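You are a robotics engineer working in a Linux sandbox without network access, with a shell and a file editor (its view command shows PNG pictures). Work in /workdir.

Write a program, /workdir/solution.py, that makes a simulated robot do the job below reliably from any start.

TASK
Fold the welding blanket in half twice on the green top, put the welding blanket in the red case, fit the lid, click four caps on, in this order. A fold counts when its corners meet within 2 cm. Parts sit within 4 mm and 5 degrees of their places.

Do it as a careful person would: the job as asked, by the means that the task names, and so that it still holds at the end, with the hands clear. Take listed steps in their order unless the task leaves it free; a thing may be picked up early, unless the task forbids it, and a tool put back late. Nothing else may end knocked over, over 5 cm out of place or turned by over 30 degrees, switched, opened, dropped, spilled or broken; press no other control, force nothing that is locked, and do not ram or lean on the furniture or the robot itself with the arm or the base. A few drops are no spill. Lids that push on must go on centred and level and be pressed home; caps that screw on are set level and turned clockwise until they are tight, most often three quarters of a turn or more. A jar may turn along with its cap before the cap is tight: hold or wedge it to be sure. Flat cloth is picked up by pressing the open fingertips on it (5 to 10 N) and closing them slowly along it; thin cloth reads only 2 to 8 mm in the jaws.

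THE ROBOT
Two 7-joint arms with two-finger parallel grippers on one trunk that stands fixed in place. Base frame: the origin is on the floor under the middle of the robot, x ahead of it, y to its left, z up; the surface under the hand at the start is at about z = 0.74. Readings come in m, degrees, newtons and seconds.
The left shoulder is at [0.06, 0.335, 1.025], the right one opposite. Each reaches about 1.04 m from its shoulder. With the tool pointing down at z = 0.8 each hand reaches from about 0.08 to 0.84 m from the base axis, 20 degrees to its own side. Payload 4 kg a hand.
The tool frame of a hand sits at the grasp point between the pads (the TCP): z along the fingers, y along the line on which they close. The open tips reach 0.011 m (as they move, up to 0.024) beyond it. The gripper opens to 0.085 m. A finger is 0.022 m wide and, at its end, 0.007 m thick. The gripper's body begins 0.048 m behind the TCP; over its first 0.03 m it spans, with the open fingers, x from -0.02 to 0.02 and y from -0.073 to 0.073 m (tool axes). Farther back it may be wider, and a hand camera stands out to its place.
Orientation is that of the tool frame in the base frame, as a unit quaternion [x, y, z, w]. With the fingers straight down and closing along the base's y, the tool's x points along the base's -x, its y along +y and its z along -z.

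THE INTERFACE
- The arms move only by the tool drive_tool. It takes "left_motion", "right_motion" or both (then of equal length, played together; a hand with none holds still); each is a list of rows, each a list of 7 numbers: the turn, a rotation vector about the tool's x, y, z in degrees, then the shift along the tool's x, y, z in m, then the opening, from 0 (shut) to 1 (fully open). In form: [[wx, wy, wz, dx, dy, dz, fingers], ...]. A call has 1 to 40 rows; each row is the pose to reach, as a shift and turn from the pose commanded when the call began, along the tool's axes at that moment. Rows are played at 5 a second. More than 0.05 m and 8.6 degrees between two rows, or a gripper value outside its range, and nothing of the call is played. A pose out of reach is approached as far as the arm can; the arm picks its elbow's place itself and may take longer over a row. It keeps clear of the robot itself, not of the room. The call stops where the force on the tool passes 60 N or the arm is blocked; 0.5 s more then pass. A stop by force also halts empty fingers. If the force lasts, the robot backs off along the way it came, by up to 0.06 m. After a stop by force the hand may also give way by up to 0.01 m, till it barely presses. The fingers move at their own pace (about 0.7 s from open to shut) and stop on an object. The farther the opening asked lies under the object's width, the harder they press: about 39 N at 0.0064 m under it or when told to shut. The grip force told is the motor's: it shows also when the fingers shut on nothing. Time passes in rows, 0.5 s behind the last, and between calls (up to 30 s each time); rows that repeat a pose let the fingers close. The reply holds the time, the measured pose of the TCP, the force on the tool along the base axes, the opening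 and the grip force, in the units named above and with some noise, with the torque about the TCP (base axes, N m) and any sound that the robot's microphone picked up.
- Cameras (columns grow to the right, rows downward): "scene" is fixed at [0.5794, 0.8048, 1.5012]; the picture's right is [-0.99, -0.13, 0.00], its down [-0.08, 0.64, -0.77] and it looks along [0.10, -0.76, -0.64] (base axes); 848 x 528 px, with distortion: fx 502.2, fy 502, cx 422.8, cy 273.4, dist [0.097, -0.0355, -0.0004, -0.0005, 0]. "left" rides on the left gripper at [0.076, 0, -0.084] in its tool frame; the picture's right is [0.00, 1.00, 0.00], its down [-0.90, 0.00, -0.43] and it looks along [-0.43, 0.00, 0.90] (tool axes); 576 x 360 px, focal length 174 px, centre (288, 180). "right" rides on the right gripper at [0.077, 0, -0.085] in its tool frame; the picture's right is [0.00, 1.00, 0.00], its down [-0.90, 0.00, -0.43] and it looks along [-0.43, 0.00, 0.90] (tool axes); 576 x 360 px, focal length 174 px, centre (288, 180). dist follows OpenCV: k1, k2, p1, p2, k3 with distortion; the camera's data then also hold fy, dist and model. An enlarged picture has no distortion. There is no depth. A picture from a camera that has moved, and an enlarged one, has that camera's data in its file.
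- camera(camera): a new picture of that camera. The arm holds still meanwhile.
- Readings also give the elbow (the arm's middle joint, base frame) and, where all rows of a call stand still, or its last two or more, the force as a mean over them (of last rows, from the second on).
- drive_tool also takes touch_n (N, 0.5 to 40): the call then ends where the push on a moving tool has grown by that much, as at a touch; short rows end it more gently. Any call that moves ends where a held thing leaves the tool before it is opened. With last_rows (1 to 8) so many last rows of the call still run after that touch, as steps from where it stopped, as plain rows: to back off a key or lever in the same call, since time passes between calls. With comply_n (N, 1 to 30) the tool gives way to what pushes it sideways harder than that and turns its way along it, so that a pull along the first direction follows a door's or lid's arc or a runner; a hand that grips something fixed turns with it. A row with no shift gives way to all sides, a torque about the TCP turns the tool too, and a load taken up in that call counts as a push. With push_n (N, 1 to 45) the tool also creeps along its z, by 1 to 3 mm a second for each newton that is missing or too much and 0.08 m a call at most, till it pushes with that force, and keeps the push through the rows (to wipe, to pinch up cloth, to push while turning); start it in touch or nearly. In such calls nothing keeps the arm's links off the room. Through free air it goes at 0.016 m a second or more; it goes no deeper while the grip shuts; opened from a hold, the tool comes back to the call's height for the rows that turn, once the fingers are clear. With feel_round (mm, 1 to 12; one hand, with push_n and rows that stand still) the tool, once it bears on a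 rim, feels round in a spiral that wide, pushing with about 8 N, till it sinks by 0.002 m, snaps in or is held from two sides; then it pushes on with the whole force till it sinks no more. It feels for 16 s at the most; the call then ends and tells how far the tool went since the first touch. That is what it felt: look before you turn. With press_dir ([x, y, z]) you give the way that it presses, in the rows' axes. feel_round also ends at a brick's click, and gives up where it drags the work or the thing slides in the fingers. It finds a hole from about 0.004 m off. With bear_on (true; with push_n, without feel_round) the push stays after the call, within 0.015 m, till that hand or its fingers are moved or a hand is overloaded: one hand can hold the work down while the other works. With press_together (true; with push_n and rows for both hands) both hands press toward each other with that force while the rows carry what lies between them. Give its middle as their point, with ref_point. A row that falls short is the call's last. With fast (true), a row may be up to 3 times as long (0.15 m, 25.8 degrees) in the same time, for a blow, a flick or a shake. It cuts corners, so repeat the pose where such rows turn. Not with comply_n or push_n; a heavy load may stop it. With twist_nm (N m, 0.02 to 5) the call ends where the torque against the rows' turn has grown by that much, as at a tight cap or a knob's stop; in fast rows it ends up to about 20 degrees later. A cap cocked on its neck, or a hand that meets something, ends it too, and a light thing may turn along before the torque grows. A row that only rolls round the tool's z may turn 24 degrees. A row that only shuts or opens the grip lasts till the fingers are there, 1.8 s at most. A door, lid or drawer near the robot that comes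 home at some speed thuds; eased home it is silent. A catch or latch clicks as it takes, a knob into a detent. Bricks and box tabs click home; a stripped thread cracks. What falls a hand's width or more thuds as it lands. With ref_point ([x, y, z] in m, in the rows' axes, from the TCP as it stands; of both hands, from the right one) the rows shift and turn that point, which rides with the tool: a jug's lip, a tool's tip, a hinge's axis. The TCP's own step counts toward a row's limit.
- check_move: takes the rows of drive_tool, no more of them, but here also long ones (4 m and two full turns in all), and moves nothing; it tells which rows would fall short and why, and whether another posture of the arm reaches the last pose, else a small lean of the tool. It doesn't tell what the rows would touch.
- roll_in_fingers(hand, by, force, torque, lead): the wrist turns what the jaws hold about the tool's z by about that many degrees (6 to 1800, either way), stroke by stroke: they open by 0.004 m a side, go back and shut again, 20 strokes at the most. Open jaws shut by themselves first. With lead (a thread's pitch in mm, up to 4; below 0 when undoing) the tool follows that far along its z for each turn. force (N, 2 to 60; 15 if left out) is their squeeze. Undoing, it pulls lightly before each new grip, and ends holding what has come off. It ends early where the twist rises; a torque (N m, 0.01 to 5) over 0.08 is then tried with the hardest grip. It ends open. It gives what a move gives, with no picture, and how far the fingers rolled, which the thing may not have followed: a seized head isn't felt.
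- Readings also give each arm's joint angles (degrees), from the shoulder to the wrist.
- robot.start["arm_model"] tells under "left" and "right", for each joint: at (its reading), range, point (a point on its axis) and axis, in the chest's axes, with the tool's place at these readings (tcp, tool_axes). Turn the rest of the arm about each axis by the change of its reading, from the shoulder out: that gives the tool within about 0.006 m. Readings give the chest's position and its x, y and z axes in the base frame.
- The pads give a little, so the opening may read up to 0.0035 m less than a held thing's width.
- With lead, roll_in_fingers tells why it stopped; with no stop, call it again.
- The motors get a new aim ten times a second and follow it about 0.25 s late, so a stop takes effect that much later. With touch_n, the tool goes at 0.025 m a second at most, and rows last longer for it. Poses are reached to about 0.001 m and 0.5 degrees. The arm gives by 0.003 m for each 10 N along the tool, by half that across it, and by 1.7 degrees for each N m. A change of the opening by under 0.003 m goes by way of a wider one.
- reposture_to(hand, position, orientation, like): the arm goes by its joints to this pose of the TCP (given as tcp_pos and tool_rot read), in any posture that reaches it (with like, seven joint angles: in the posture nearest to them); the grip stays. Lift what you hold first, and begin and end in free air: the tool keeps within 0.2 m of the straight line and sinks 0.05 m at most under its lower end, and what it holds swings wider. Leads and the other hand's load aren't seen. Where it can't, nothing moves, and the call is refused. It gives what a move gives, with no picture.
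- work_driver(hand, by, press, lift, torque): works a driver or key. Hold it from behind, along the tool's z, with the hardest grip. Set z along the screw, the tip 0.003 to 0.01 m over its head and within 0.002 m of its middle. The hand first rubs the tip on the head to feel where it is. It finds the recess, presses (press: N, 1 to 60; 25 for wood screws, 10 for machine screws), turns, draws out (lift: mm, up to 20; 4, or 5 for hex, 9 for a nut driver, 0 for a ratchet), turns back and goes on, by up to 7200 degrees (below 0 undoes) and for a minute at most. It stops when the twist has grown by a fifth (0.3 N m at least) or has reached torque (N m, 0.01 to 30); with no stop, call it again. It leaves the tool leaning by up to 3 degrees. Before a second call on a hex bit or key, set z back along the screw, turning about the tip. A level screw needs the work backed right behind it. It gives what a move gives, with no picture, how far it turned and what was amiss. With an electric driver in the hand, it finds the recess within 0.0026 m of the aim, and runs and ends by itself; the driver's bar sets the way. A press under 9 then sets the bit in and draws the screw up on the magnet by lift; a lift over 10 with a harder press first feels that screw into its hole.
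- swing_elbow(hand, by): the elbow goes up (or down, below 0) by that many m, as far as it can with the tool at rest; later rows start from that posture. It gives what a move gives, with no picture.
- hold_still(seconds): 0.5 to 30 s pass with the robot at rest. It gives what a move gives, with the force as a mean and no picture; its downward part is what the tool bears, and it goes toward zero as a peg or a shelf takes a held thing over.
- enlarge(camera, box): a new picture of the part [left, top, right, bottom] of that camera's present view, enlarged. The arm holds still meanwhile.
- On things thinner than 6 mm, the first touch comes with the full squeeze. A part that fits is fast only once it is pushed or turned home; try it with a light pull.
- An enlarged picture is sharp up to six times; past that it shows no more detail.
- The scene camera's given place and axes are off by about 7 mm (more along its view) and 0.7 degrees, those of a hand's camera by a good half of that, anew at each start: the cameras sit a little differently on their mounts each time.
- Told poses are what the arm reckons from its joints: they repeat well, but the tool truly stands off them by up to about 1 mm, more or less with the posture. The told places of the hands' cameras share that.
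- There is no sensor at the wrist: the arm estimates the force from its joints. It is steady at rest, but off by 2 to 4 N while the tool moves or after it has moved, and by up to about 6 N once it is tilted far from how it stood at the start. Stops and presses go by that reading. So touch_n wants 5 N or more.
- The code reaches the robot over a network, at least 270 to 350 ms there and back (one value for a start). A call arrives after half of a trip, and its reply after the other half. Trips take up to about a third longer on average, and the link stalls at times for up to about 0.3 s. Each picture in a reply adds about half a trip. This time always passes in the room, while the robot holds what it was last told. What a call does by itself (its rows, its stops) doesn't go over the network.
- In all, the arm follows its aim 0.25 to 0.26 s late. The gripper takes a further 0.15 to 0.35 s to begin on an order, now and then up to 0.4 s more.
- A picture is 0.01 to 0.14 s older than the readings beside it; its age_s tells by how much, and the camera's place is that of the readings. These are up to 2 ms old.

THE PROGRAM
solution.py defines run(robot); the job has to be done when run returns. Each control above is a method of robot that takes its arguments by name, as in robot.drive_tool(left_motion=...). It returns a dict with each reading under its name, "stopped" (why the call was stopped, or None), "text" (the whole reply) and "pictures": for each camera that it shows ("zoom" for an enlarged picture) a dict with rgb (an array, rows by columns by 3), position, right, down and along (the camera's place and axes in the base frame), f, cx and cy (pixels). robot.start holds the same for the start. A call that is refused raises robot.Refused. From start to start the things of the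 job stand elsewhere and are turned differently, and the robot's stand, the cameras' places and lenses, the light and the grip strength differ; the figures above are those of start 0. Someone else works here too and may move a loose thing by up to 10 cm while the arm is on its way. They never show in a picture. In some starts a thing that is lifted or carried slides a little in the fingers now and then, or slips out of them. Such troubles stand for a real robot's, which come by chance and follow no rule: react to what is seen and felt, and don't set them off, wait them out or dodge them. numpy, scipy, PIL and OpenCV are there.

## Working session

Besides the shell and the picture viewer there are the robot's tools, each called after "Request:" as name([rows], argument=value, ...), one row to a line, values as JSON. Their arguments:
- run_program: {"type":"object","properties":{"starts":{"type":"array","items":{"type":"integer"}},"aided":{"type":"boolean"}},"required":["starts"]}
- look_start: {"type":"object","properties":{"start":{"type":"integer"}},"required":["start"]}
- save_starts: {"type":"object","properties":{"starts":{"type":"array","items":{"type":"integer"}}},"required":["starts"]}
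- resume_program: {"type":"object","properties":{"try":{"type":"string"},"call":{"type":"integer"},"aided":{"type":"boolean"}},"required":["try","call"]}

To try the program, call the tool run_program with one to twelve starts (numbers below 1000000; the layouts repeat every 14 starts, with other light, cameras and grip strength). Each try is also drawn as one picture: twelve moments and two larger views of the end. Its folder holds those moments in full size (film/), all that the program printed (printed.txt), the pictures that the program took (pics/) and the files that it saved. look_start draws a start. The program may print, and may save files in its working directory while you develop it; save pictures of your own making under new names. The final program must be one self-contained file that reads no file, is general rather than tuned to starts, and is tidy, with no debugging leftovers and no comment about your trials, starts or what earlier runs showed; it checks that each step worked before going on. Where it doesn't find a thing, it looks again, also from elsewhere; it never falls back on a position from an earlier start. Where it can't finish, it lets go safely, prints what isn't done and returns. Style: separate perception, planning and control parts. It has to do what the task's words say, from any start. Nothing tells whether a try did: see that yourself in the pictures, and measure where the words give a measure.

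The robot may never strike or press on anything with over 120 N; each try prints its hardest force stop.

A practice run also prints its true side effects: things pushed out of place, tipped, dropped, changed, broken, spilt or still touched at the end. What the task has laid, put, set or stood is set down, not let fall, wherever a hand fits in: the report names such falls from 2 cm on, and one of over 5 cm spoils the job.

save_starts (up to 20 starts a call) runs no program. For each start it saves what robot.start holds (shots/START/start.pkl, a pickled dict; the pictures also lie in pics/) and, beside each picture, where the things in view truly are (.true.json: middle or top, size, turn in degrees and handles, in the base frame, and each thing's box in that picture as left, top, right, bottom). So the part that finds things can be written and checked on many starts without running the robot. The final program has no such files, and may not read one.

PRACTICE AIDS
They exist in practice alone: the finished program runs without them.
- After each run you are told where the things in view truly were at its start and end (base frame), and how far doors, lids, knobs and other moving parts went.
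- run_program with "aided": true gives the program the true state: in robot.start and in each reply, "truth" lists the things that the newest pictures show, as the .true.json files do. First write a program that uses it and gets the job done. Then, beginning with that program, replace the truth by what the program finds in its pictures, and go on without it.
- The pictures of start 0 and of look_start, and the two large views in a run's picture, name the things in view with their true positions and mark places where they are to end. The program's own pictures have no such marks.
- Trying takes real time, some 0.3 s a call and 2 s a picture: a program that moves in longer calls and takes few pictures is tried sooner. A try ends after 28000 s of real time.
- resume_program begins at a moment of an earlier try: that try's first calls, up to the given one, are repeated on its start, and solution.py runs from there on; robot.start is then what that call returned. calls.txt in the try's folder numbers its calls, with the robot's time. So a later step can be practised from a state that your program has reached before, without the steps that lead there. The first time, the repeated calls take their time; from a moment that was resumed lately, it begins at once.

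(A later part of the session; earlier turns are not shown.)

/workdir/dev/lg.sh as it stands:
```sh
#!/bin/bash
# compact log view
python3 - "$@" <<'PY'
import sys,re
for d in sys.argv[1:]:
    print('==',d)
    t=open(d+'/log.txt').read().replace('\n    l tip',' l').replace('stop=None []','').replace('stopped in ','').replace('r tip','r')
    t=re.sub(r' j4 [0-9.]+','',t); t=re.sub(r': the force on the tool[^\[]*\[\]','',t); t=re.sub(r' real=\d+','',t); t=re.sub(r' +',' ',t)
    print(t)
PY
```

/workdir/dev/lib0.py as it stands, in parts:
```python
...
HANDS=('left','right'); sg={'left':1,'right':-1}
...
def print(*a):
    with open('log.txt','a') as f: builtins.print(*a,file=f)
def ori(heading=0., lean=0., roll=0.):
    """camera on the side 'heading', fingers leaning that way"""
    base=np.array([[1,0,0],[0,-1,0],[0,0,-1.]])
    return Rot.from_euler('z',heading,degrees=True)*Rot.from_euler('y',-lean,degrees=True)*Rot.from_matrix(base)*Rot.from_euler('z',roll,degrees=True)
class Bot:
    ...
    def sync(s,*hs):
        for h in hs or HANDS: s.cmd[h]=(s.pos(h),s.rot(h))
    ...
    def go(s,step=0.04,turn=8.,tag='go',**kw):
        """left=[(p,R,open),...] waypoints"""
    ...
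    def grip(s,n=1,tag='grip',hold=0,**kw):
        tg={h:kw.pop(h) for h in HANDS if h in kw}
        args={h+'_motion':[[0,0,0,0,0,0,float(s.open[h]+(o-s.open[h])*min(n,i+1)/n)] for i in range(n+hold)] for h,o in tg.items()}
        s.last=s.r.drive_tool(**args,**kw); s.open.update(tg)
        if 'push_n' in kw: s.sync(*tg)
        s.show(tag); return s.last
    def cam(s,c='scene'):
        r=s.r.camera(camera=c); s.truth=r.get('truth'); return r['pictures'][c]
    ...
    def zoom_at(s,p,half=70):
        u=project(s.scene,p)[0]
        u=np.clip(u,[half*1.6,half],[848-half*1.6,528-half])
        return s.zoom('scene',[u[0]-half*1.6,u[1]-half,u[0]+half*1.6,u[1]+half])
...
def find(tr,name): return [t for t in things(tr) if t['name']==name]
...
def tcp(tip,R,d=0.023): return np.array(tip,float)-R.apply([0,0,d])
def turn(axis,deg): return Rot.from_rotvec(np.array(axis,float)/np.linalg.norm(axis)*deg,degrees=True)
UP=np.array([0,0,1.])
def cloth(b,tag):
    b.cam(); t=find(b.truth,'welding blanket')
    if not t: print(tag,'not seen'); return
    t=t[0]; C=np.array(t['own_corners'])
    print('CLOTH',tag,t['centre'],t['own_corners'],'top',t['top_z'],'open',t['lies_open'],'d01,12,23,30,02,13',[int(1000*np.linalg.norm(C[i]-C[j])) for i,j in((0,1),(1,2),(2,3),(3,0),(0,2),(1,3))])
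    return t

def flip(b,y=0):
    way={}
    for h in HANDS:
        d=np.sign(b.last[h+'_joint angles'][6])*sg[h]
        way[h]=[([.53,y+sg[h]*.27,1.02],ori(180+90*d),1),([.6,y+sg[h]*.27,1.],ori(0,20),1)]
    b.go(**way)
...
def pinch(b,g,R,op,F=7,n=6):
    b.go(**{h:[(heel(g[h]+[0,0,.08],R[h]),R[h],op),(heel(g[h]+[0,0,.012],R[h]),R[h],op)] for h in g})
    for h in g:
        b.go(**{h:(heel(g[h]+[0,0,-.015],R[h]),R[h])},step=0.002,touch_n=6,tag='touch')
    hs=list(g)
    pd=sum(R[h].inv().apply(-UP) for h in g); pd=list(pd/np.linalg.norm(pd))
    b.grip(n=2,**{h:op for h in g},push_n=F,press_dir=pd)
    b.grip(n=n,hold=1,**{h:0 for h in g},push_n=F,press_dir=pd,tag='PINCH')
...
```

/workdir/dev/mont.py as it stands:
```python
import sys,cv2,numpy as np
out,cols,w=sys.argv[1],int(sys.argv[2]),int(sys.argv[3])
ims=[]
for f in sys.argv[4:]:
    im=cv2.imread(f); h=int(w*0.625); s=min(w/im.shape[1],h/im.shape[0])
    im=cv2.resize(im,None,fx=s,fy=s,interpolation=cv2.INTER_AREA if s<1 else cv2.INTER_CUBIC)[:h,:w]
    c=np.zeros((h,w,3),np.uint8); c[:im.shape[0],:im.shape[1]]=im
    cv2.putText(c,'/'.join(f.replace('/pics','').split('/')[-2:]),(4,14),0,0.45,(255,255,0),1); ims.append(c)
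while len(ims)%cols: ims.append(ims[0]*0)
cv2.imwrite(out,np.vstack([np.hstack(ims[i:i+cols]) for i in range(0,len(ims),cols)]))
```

View /workdir/pics/a.png

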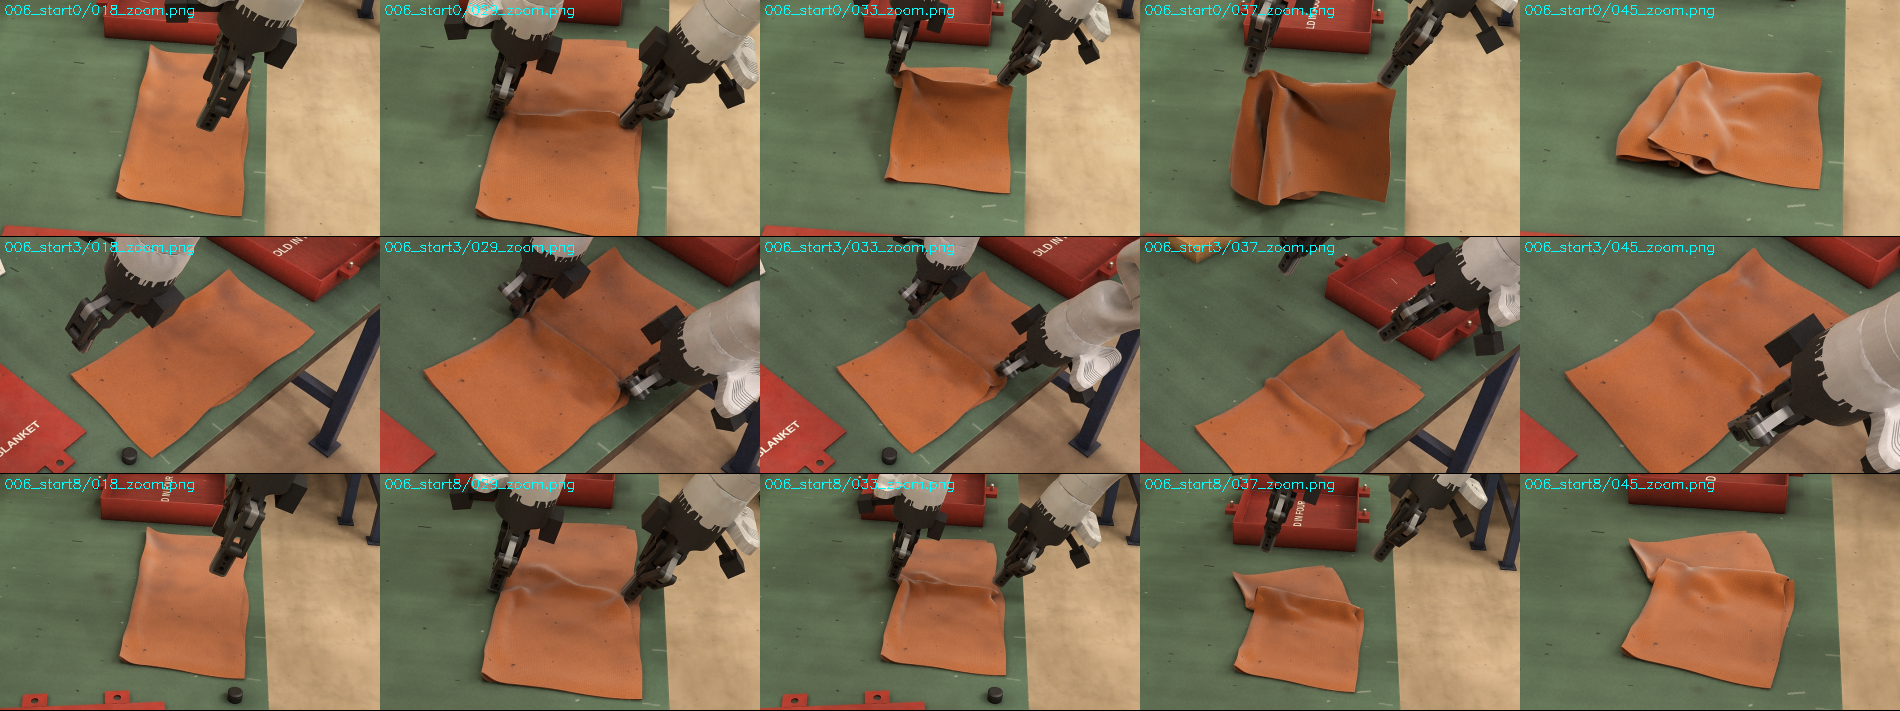

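```bash
cd /workdir/dev; cat > e6.py <<'EOF'
def fold1r(b,T,far,way,op=.42,n=6):
    near='left' if far=='right' else 'right'
    C=np.array(T['own_corners']); c=np.array(T['centre'])
    v=C[0]+C[3]-C[1]-C[2]; v[2]=0; v/=np.linalg.norm(v); yaw=np.degrees(np.arctan2(-v[0],v[1]))
    half=.174
    lean={far:3,near:22}
    R={h:ori(yaw-90*sg[h],lean[h]) for h in HANDS}
    g={h:c+sg[h]*(half+.01)*v for h in HANDS}
    pinch(b,g,R,op,n=n)
    def pose(h,m,z,yw,tilt=0,ln=None):
        Y=turn(UP,yw)
        Rk=Y*turn([0,-1,0],tilt)*ori(-90*sg[h],lean[h] if ln is None or h==near else ln)
        return (tcp(np.array([m[0],m[1],0.741+z])+Y.apply([0,sg[h]*half,0]),Rk),Rk)
    s=-sg[far]; Y=90*s
    d=way*sg[far]   # direction of laying in y
    y1=d*0.09; y0=y1-d*.2; xm=.685
    tl=-d*s
    b.go(**{h:[pose(h,c-[.005,0,0],.05,yaw,3),pose(h,c-[.02,0,0],.14,yaw,8),pose(h,c-[.05,0,0],.23,yaw,10),pose(h,[.64,(c[1]+y0)/2],.23,Y/2,0,-8),pose(h,[xm,y0],.23,Y,tl*12*way,-30)] for h in HANDS},step=0.02,turn=5)
    b.sync(); cloth(b,'hang'); b.zoom_at([xm,y0,.85],110)
    if way>0: tf,tn,lf=[15,20,28,36,42],[10,10,15,18,20],[-30,-28,-25,-23,-22]
    else: tf,tn,lf=[-10,-8,-5,0,0],[0,10,22,35,42],[-28,-28,-32,-37,-42]
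    ys=[0.003,.035,.095,.155,.2]; zs=[.2,.16,.105,.052,.016]
    b.go(**{h:[pose(h,[xm,y0+d*ys[k]],zs[k],Y,tl*(tf if h==far else tn)[k],lf[k]) for k in range(5)] for h in HANDS},step=0.02)
    b.zoom_at([xm,0,.75],100)
    b.grip(n=1,hold=1,left=0.25,right=0.25)
    b.go(**{h:[pose(h,[xm,y1+d*dy],z,Y,tl*(tf if h==far else tn)[-1],lf[-1]-3) for dy,z in((.025,.035),(.04,.09))] for h in HANDS},step=0.02)
    b.go(**{near:([.5,sg[near]*.27,1.],ori(0,20),1)}); b.go(**{far:([.55,sg[far]*.15,1.],ori(0,20),1)})
    T=cloth(b,'fold1'); b.zoom_at(T['centre'],90); b.cam(far)
    return T
def tool(heading,lean,h):
    """closing axis upright, camera toward the robot"""
    return ori(heading,lean,90*sg[h])
def fold2(b,T):
    C=np.array(T['own_corners']); c=np.array(T['centre']); O=np.array(T['corners'])
    print('outline',O.tolist())
    N=O[O[:,0]<c[0]]; ys={'left':N[:,1].max(),'right':N[:,1].min()}
    g={h:np.array([.503,ys[h]-sg[h]*.026,.741]) for h in HANDS}
    R={h:tool(-50*sg[h],72,h) for h in HANDS}
    print('cam side',[R[h].apply([1,0,0]) for h in HANDS])
    op=.5
    def low(h,p,o):  # keep the lower fingertip's x while opening
        y=R[h].apply([0,1,0]); y*=np.sign(y[2]); sh=y*o*.0425; sh[2]=0
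        return tcp(p+sh,R[h])
    b.go(**{h:[(tcp(g[h]+[-.01,sg[h]*.08,.12],tool(-50*sg[h],50,h)),tool(-50*sg[h],50,h),op),(low(h,g[h]+[-.008,sg[h]*.06,0],op),R[h],op)] for h in HANDS})
    b.go(**{h:[(low(h,g[h]+[0,sg[h]*.04,0],op),R[h],op),(low(h,g[h],op),R[h],op)] for h in HANDS},step=.015)
    b.zoom_at(g['left'],60); b.cam('left')
    b.go(**{h:[(low(h,g[h],o),R[h],o) for o in(.4,.3,.2,.1,0,0,0)] for h in HANDS},tag='PINCH')
    b.zoom_at(g['left'],60)
    def pose(h,x,z,a):
        Rk=turn([0,1,0],a)*R[h]
        return (tcp([x,g[h][1],.741+z],Rk),Rk)
    x0=.54
    b.go(**{h:[pose(h,.503,.05,15),pose(h,.52,.2,40),pose(h,.54,.42,45),pose(h,x0-.015,.41,45)] for h in HANDS},step=.025)
    cloth(b,'hang2'); b.zoom_at([.53,0,.95],150)
    b.go(**{h:[pose(h,x0-.01,.385,50),pose(h,x0+.03,.345,55),pose(h,x0+.12,.26,55),pose(h,x0+.19,.2,55)] for h in HANDS},step=.02)
    T=cloth(b,'half'); b.zoom_at([.63,0,.85],110); b.cam('left')
    C=np.array(T['own_corners']); lowc=C[np.argsort(C[:,2])[:2]].mean(0); hi=C[np.argsort(C[:,2])[2:]].mean(0)
    x1=lowc[0]+.018
    for h in HANDS: g[h][1]+=lowc[1]-hi[1]
    b.go(**{h:[pose(h,x1+.13,.15,50),pose(h,x1+.07,.095,42),pose(h,x1+.02,.045,35),pose(h,x1,.016,33)] for h in HANDS},step=.02)
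    cloth(b,'laid2'); b.zoom_at([.6,0,.75],70)
    b.grip(n=1,hold=1,left=0.15,right=0.15)
    b.go(**{h:[(b.cmd[h][0]+b.cmd[h][1].apply([0,0,-.04]),),(b.cmd[h][0]+b.cmd[h][1].apply([0,0,-.05])+[0,0,.08],)] for h in HANDS},step=.015)
    b.go(**{h:([.55,sg[h]*.2,1.],ori(0,20),1) for h in HANDS})
    T=cloth(b,'fold2'); b.zoom_at(T['centre'],60); b.cam('right')
def run(robot):
    b=Bot(robot); b.scene=robot.start['pictures']['scene']
    T=find(robot.start['truth'],'welding blanket')[0]
    flip(b,T['centre'][1])
    far,way={0.734:('right',1),0.738:('right',-1),0.76:('left',1)}[T['centre'][0]]
    T=fold1r(b,T,far,way)
    fold2(b,T)
EOF
cat lib0.py e6.py > ../solution.py
```

```text
(no output)
```

Request:
run_program(starts=[0,3,8], aided=true)

```text
start 0: the program ran to its end; ended at 77 s after 40 calls; force stops 0; side effects: none; picture: runs/007_start0/film.png
truly, at the start (base frame, m): welding blanket middle [0.734, -0.071, 0.741], its own corners [[0.535, 0.14, 0.741], [0.529, -0.262, 0.741], [0.926, -0.275, 0.741], [0.933, 0.126, 0.741]], 100% lying open; green top top [0.87, -0.05, 0.74], turned -90.0 degrees; blanket case top [0.715, -0.435, 0.744], turned -90.0 degrees; case lid middle [0.758, 0.323, 0.758], turned 92.0 degrees; black cap middle [0.551, 0.202, 0.748], turned -95.0 degrees; black cap middle [0.547, 0.325, 0.748], turned 1.0 degrees; black cap middle [0.554, 0.252, 0.748], turned -32.0 degrees; black cap middle [0.568, 0.399, 0.748], turned 9.0 degrees; red case middle [0.715, -0.435, 0.773], turned -90.0 degrees
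truly, at the end (base frame, m): welding blanket middle [0.69, 0.064, 0.748], its own corners [[0.494, 0.102, 0.737], [0.866, -0.009, 0.741], [0.876, 0.0, 0.741], [0.513, 0.13, 0.741]], 28% lying open; green top top [0.87, -0.05, 0.74], turned -90.0 degrees; blanket case top [0.715, -0.435, 0.744], turned -90.0 degrees; case lid middle [0.758, 0.323, 0.758], turned 92.0 degrees; black cap middle [0.551, 0.202, 0.748], turned -95.0 degrees; black cap middle [0.547, 0.325, 0.748], turned 1.0 degrees; black cap middle [0.554, 0.252, 0.748], turned -32.0 degrees; black cap middle [0.568, 0.399, 0.748], turned 9.0 degrees

start 3: the program ran to its end; ended at 82 s after 40 calls; force stops 0; side effects: none; picture: runs/007_start3/film.png
truly, at the start (base frame, m): welding blanket middle [0.76, 0.0, 0.741], its own corners [[0.55, 0.2, 0.741], [0.563, -0.201, 0.741], [0.961, -0.194, 0.741], [0.948, 0.207, 0.741]], 100% lying open; green top top [0.87, 0.0, 0.74], turned -90.0 degrees; blanket case top [0.715, -0.385, 0.744], turned -90.0 degrees; case lid middle [0.761, 0.382, 0.758], turned -86.0 degrees; black cap middle [0.566, 0.231, 0.748], turned 158.0 degrees; black cap middle [0.544, 0.284, 0.748], turned 124.0 degrees; black cap middle [0.531, 0.501, 0.748], turned 142.0 degrees; black cap middle [0.568, 0.396, 0.748], turned -152.0 degrees; red case middle [0.715, -0.385, 0.773], turned -90.0 degrees
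truly, at the end (base frame, m): welding blanket middle [0.601, -0.072, 0.748], its own corners [[0.717, 0.061, 0.741], [0.516, -0.08, 0.745], [0.505, -0.172, 0.712], [0.723, 0.04, 0.741]], 23% lying open; green top top [0.87, 0.0, 0.74], turned -90.0 degrees; blanket case top [0.715, -0.385, 0.744], turned -90.0 degrees; case lid middle [0.761, 0.382, 0.758], turned -86.0 degrees; black cap middle [0.566, 0.231, 0.748], turned 158.0 degrees; black cap middle [0.544, 0.284, 0.748], turned 124.0 degrees; black cap middle [0.531, 0.501, 0.748], turned 142.0 degrees; black cap middle [0.568, 0.396, 0.748], turned -152.0 degrees

start 8: the program ran to its end; ended at 90 s after 40 calls; force stops 0; side effects: none; picture: runs/007_start8/film.png
truly, at the start (base frame, m): welding blanket middle [0.738, -0.114, 0.741], its own corners [[0.53, 0.087, 0.741], [0.542, -0.314, 0.741], [0.939, -0.309, 0.741], [0.927, 0.093, 0.741]], 100% lying open; green top top [0.87, -0.1, 0.74], turned -90.0 degrees; blanket case top [0.715, -0.485, 0.744], turned -90.0 degrees; case lid middle [0.765, 0.308, 0.758], turned -170.0 degrees; black cap middle [0.56, 0.137, 0.748], turned -68.0 degrees; black cap middle [0.554, 0.212, 0.748], turned 72.0 degrees; black cap middle [0.578, 0.337, 0.748], turned -155.0 degrees; black cap middle [0.541, 0.418, 0.748], turned -119.0 degrees; red case middle [0.715, -0.485, 0.773], turned -90.0 degrees
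truly, at the end (base frame, m): welding blanket middle [0.629, 0.008, 0.744], its own corners [[0.535, -0.087, 0.743], [0.548, -0.099, 0.741], [0.523, -0.079, 0.741], [0.545, -0.085, 0.742]], 28% lying open; green top top [0.87, -0.1, 0.74], turned -90.0 degrees; blanket case top [0.715, -0.485, 0.744], turned -90.0 degrees; case lid middle [0.765, 0.308, 0.758], turned -170.0 degrees; black cap middle [0.56, 0.137, 0.748], turned -68.0 degrees; black cap middle [0.554, 0.212, 0.748], turned 72.0 degrees; black cap middle [0.578, 0.337, 0.748], turned -155.0 degrees; black cap middle [0.541, 0.418, 0.748], turned -119.0 degrees; red case middle [0.715, -0.485, 0.773], turned -90.0 degrees
```

```bash
cd /workdir; dev/lg.sh runs/007* | grep -E 'PINCH|LIFT|CLOTH|reach|==|left the|itself|cam side' | cut -c1-210; python3 dev/mont.py pics/a.png 5 380 runs/007_start{0,8}/pics/*zoom.png
```

```text
== runs/007_start0
[PINCH] t=20.6 l [0.7373 0.1004 0.7454] F[0.3, 2.2, 6.7] w 0.002 38.4 | r [ 0.7315 -0.245 0.741 ] F[-2.8, 1.2, 7.3] w 0.002 38.3 |
[go] t=26.2 stop=None ['right hand out of reach, approached as far as the arm can: row 22 (row 22: joint 4 at its end (1 is at the shoulder); short by 0.018 m and 5.0 degrees)'] l [0.5339 0.1402 0.9637] F[3.1, 
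CLOTH hang [0.64, 0.004, 0.869] [[0.517, 0.17, 0.779], [0.762, -0.147, 0.78], [0.769, -0.151, 0.786], [0.526, 0.165, 0.775]] top 0.981 open 0.09 d01,12,23,30,02,13 [400, 10, 398, 11, 408, 391]
[go] t=31.2 stop=None ['right hand out of reach, approached as far as the arm can: row 9 (row 9: joint 4 at its end (1 is at the shoulder); short by 0.012 m and 2.0 degrees)'] l [0.519 0.1171 0.9471] F[0.3, 1.3
[go] t=35.7 stop=None ['right hand out of reach, approached as far as the arm can: row 4 (row 4: joint 4 at its end (1 is at the shoulder); short by 0.011 m and 0.0 degrees)'] l [0.5145 0.0958 1.0091] F[0.7, 1.
[go] t=43.0 stop=None ['right hand out of reach, approached as far as the arm can: row 10 (row 10: joint 4 at its end (1 is at the shoulder); short by 0.008 m and 4.0 degrees)'] l [0.6244 0.5029 1.0636] F[0.5, 
CLOTH fold1 [0.69, 0.064, 0.748] [[0.494, 0.102, 0.737], [0.866, -0.009, 0.741], [0.876, 0.0, 0.741], [0.513, 0.13, 0.741]] top 0.776 open 0.28 d01,12,23,30,02,13 [388, 13, 385, 34, 395, 379]
cam side [array([-0.766 , -0.6428, 0. ]), array([-0.766 , 0.6428, 0. ])]
[PINCH] t=56.6 l [0.5658 0.322 0.8646] F[3.3, 2.2, -1.1] w 0.0 31.5 | r [ 0.5992 -0.0966 0.7886] F[-2.1, 0.4, 0.5] w 0.0 31.1 |
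[go] t=61.4 stop=None ['right hand out of reach, approached as far as the arm can: row 15 (row 15: joint 6 at its end (1 is at the shoulder); short by 0.008 m and 0.0 degrees)'] l [0.6169 0.3826 1.1775] F[0.5, 
CLOTH hang2 [0.69, 0.064, 0.748] [[0.494, 0.102, 0.737], [0.866, -0.009, 0.741], [0.876, 0.0, 0.741], [0.513, 0.13, 0.741]] top 0.776 open 0.28 d01,12,23,30,02,13 [388, 13, 385, 34, 395, 379]
[go] t=64.5 stop=None ['left hand out of reach, approached as far as the arm can: row 2 (row 2: joint 6 at its end (1 is at the shoulder); short by 0.007 m and 2.0 degrees)', 'right hand out of reach, approache
CLOTH half [0.69, 0.064, 0.748] [[0.494, 0.102, 0.737], [0.866, -0.009, 0.741], [0.876, 0.0, 0.741], [0.513, 0.13, 0.741]] top 0.776 open 0.28 d01,12,23,30,02,13 [388, 13, 385, 34, 395, 379]
[go] t=67.1 stop=None ['right hand out of reach, approached as far as the arm can: row 1 (row 1: joint 6 at its end (1 is at the shoulder); short by 0.01 m and 0.0 degrees)'] l [0.6347 0.3705 1.154 ] F[-0.9, 2.
CLOTH laid2 [0.69, 0.064, 0.748] [[0.494, 0.102, 0.737], [0.866, -0.009, 0.741], [0.876, 0.0, 0.741], [0.513, 0.13, 0.741]] top 0.776 open 0.28 d01,12,23,30,02,13 [388, 13, 385, 34, 395, 379]
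[go] t=70.8 stop=None ['left hand out of reach, approached as far as the arm can: row 1 (row 1: joint 6 at its end (1 is at the shoulder); short by 0.011 m and 0.0 degrees)', 'right hand out of reach, approache
[go] t=75.7 stop=None ['left hand out of reach, approached as far as the arm can: row 12 (row 12: joint 6 at its end (1 is at the shoulder); short by 0.005 m and 3.0 degrees)', 'right hand out of reach, approac
CLOTH fold2 [0.69, 0.064, 0.748] [[0.494, 0.102, 0.737], [0.866, -0.009, 0.741], [0.876, 0.0, 0.741], [0.513, 0.13, 0.741]] top 0.776 open 0.28 d01,12,23,30,02,13 [388, 13, 385, 34, 395, 379]
== runs/007_start3
[PINCH] t=25.3 l [0.7561 0.1742 0.7422] F[1.2, 2.1, 7.8] w 0.0011 36.3 | r [ 0.7661 -0.1722 0.7453] F[-2.8, 1.3, 6.9] w 0.0022 12.9 |
[go] t=30.1 stop=row 20 (left hand): the held thing left the tool; the comma [] l [0.7336 0.1198 0.9633] F[4.4, 2.4, -0.8] w 0.0 24.4 | r [ 0.6167 -0.1748 0.9647] F[-1.8, 0.2, -0.3] w 0.0022 13.2 |
CLOTH hang [0.643, -0.096, 0.8] [[0.716, 0.062, 0.741], [0.567, -0.173, 0.782], [0.565, -0.203, 0.79], [0.722, 0.04, 0.741]] top 0.975 open 0.18 d01,12,23,30,02,13 [281, 31, 293, 22, 308, 266]
[go] t=34.4 stop=None ['left hand out of reach, approached as far as the arm can: row 10 (row 10: joint 4 at its end (1 is at the shoulder); short by 0.012 m and 2.0 degrees)'] l [ 0.8254 -0.043 0.9458] F[2.1, 
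[go] t=38.8 stop=None ['left hand out of reach, approached as far as the arm can: row 4 (row 4: joint 4 at its end (1 is at the shoulder); short by 0.007 m and 0.0 degrees)'] l [ 0.8212 -0.0353 1.0055] F[2.6, 2
[go] t=46.1 stop=None ['left hand out of reach, approached as far as the arm can: row 10 (row 10: joint 4 at its end (1 is at the shoulder); short by 0.013 m and 6.0 degrees)'] l [ 0.708 -0.0931 1.0682] F[3.3, 
CLOTH fold1 [0.601, -0.072, 0.748] [[0.717, 0.061, 0.741], [0.516, -0.08, 0.745], [0.505, -0.172, 0.712], [0.723, 0.04, 0.741]] top 0.788 open 0.23 d01,12,23,30,02,13 [245, 98, 305, 21, 316, 239]
cam side [array([-0.766 , -0.6428, 0. ]), array([-0.766 , 0.6428, 0. ])]
[go] t=54.8 stop=None ['left hand out of reach, approached as far as the arm can: row 22 (row 22: joint 7 at its end (1 is at the shoulder); short by 0.005 m and 1.0 degrees)'] l [0.6624 0.0824 0.8258] F[1.6, -
[PINCH] t=60.0 l [0.622 0.0776 0.7887] F[1.1, 0.7, -0.6] w 0.0 28.9 | r [ 0.5905 -0.3446 0.8651] F[-1.3, 1.3, -1.0] w 0.0 28.5 |
[go] t=65.0 stop=None ['left hand out of reach, approached as far as the arm can: row 15 (row 15: joint 6 at its end (1 is at the shoulder); short by 0.019 m and 0.0 degrees)', 'right hand out of reach, approac
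CLOTH hang2 [0.601, -0.072, 0.748] [[0.717, 0.061, 0.741], [0.516, -0.08, 0.745], [0.505, -0.172, 0.712], [0.723, 0.04, 0.741]] top 0.788 open 0.23 d01,12,23,30,02,13 [245, 98, 305, 21, 316, 239]
[go] t=68.8 stop=None ['left hand out of reach, approached as far as the arm can: row 2 (row 2: joint 6 at its end (1 is at the shoulder); short by 0.013 m and 3.0 degrees)', 'right hand out of reach, approache
CLOTH half [0.601, -0.072, 0.748] [[0.717, 0.061, 0.741], [0.516, -0.08, 0.745], [0.505, -0.172, 0.712], [0.723, 0.04, 0.741]] top 0.788 open 0.23 d01,12,23,30,02,13 [245, 98, 305, 21, 316, 239]
[go] t=72.3 stop=None ['right hand out of reach, approached as far as the arm can: row 4 (row 4: joint 6 at its end (1 is at the shoulder); short by 0.007 m and 0.0 degrees)'] l [ 0.4924 -0.1193 0.8921] F[2.9, 
CLOTH laid2 [0.601, -0.072, 0.748] [[0.717, 0.061, 0.741], [0.516, -0.08, 0.745], [0.505, -0.172, 0.712], [0.723, 0.04, 0.741]] top 0.788 open 0.23 d01,12,23,30,02,13 [245, 98, 305, 21, 316, 239]
[go] t=76.1 stop=None ['right hand out of reach, approached as far as the arm can: row 1 (row 1: joint 6 at its end (1 is at the shoulder); short by 0.01 m and 0.0 degrees)'] l [ 0.494 -0.1208 0.9047] F[4.1, 2.
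[go] t=80.0 stop=None ['left hand out of reach, approached as far as the arm can: row 12 (row 12: joint 4 at its end (1 is at the shoulder); short by 0.015 m and 6.0 degrees)'] l [ 0.5961 -0.1428 1.0994] F[3.4,
CLOTH fold2 [0.601, -0.072, 0.748] [[0.717, 0.061, 0.741], [0.516, -0.08, 0.745], [0.505, -0.172, 0.712], [0.723, 0.04, 0.741]] top 0.788 open 0.23 d01,12,23,30,02,13 [245, 98, 305, 21, 316, 239]
== runs/007_start8
[PINCH] t=24.1 l [0.7328 0.0587 0.7461] F[-0.5, -0.3, 7.1] w 0.0023 16.8 | r [ 0.7447 -0.2863 0.7422] F[-2.4, 1.9, 8.0] w 0.0023 38.2 |
CLOTH hang [0.689, -0.109, 0.871] [[0.483, -0.099, 0.777], [0.88, -0.146, 0.786], [0.893, -0.117, 0.796], [0.493, -0.097, 0.775]] top 0.985 open 0.11 d01,12,23,30,02,13 [399, 33, 401, 10, 410, 390]
CLOTH fold1 [0.689, 0.008, 0.742] [[0.487, -0.097, 0.735], [0.887, -0.087, 0.741], [0.896, -0.052, 0.741], [0.498, -0.093, 0.738]] top 0.765 open 0.51 d01,12,23,30,02,13 [400, 36, 400, 12, 411, 389]
cam side [array([-0.766 , -0.6428, 0. ]), array([-0.766 , 0.6428, 0. ])]
[go] t=58.5 stop=None ['left hand out of reach, approached as far as the arm can: row 5 (row 5: joint 2, 5 at its end (1 is at the shoulder); short by 0.008 m and 1.0 degrees)'] l [0.5073 0.0703 0.7408] F[1.0, 
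[PINCH] t=61.6 l [0.5021 0.0736 0.7423] F[1.2, -1.8, 2.0] w 0.0036 9.0 | r [ 0.5014 -0.0687 0.7422] F[-11.9, 0.7, 6.5] w 0.0029 37.6 |
CLOTH hang2 [0.536, 0.003, 0.966] [[0.522, -0.094, 1.169], [0.543, -0.098, 0.774], [0.528, -0.072, 0.762], [0.526, -0.092, 1.16]] top 1.169 open 0.05 d01,12,23,30,02,13 [395, 32, 398, 10, 407, 386]
CLOTH half [0.684, 0.002, 0.8] [[0.73, -0.094, 0.96], [0.55, -0.097, 0.741], [0.526, -0.075, 0.741], [0.733, -0.091, 0.95]] top 0.96 open 0.28 d01,12,23,30,02,13 [283, 32, 294, 10, 299, 277]
CLOTH laid2 [0.629, 0.008, 0.745] [[0.551, -0.087, 0.774], [0.548, -0.099, 0.741], [0.523, -0.079, 0.741], [0.557, -0.085, 0.765]] top 0.774 open 0.27 d01,12,23,30,02,13 [35, 32, 42, 11, 44, 29]
CLOTH fold2 [0.629, 0.008, 0.744] [[0.535, -0.087, 0.743], [0.548, -0.099, 0.741], [0.523, -0.079, 0.741], [0.545, -0.085, 0.742]] top 0.761 open 0.28 d01,12,23,30,02,13 [17, 32, 22, 10, 14, 14]
```

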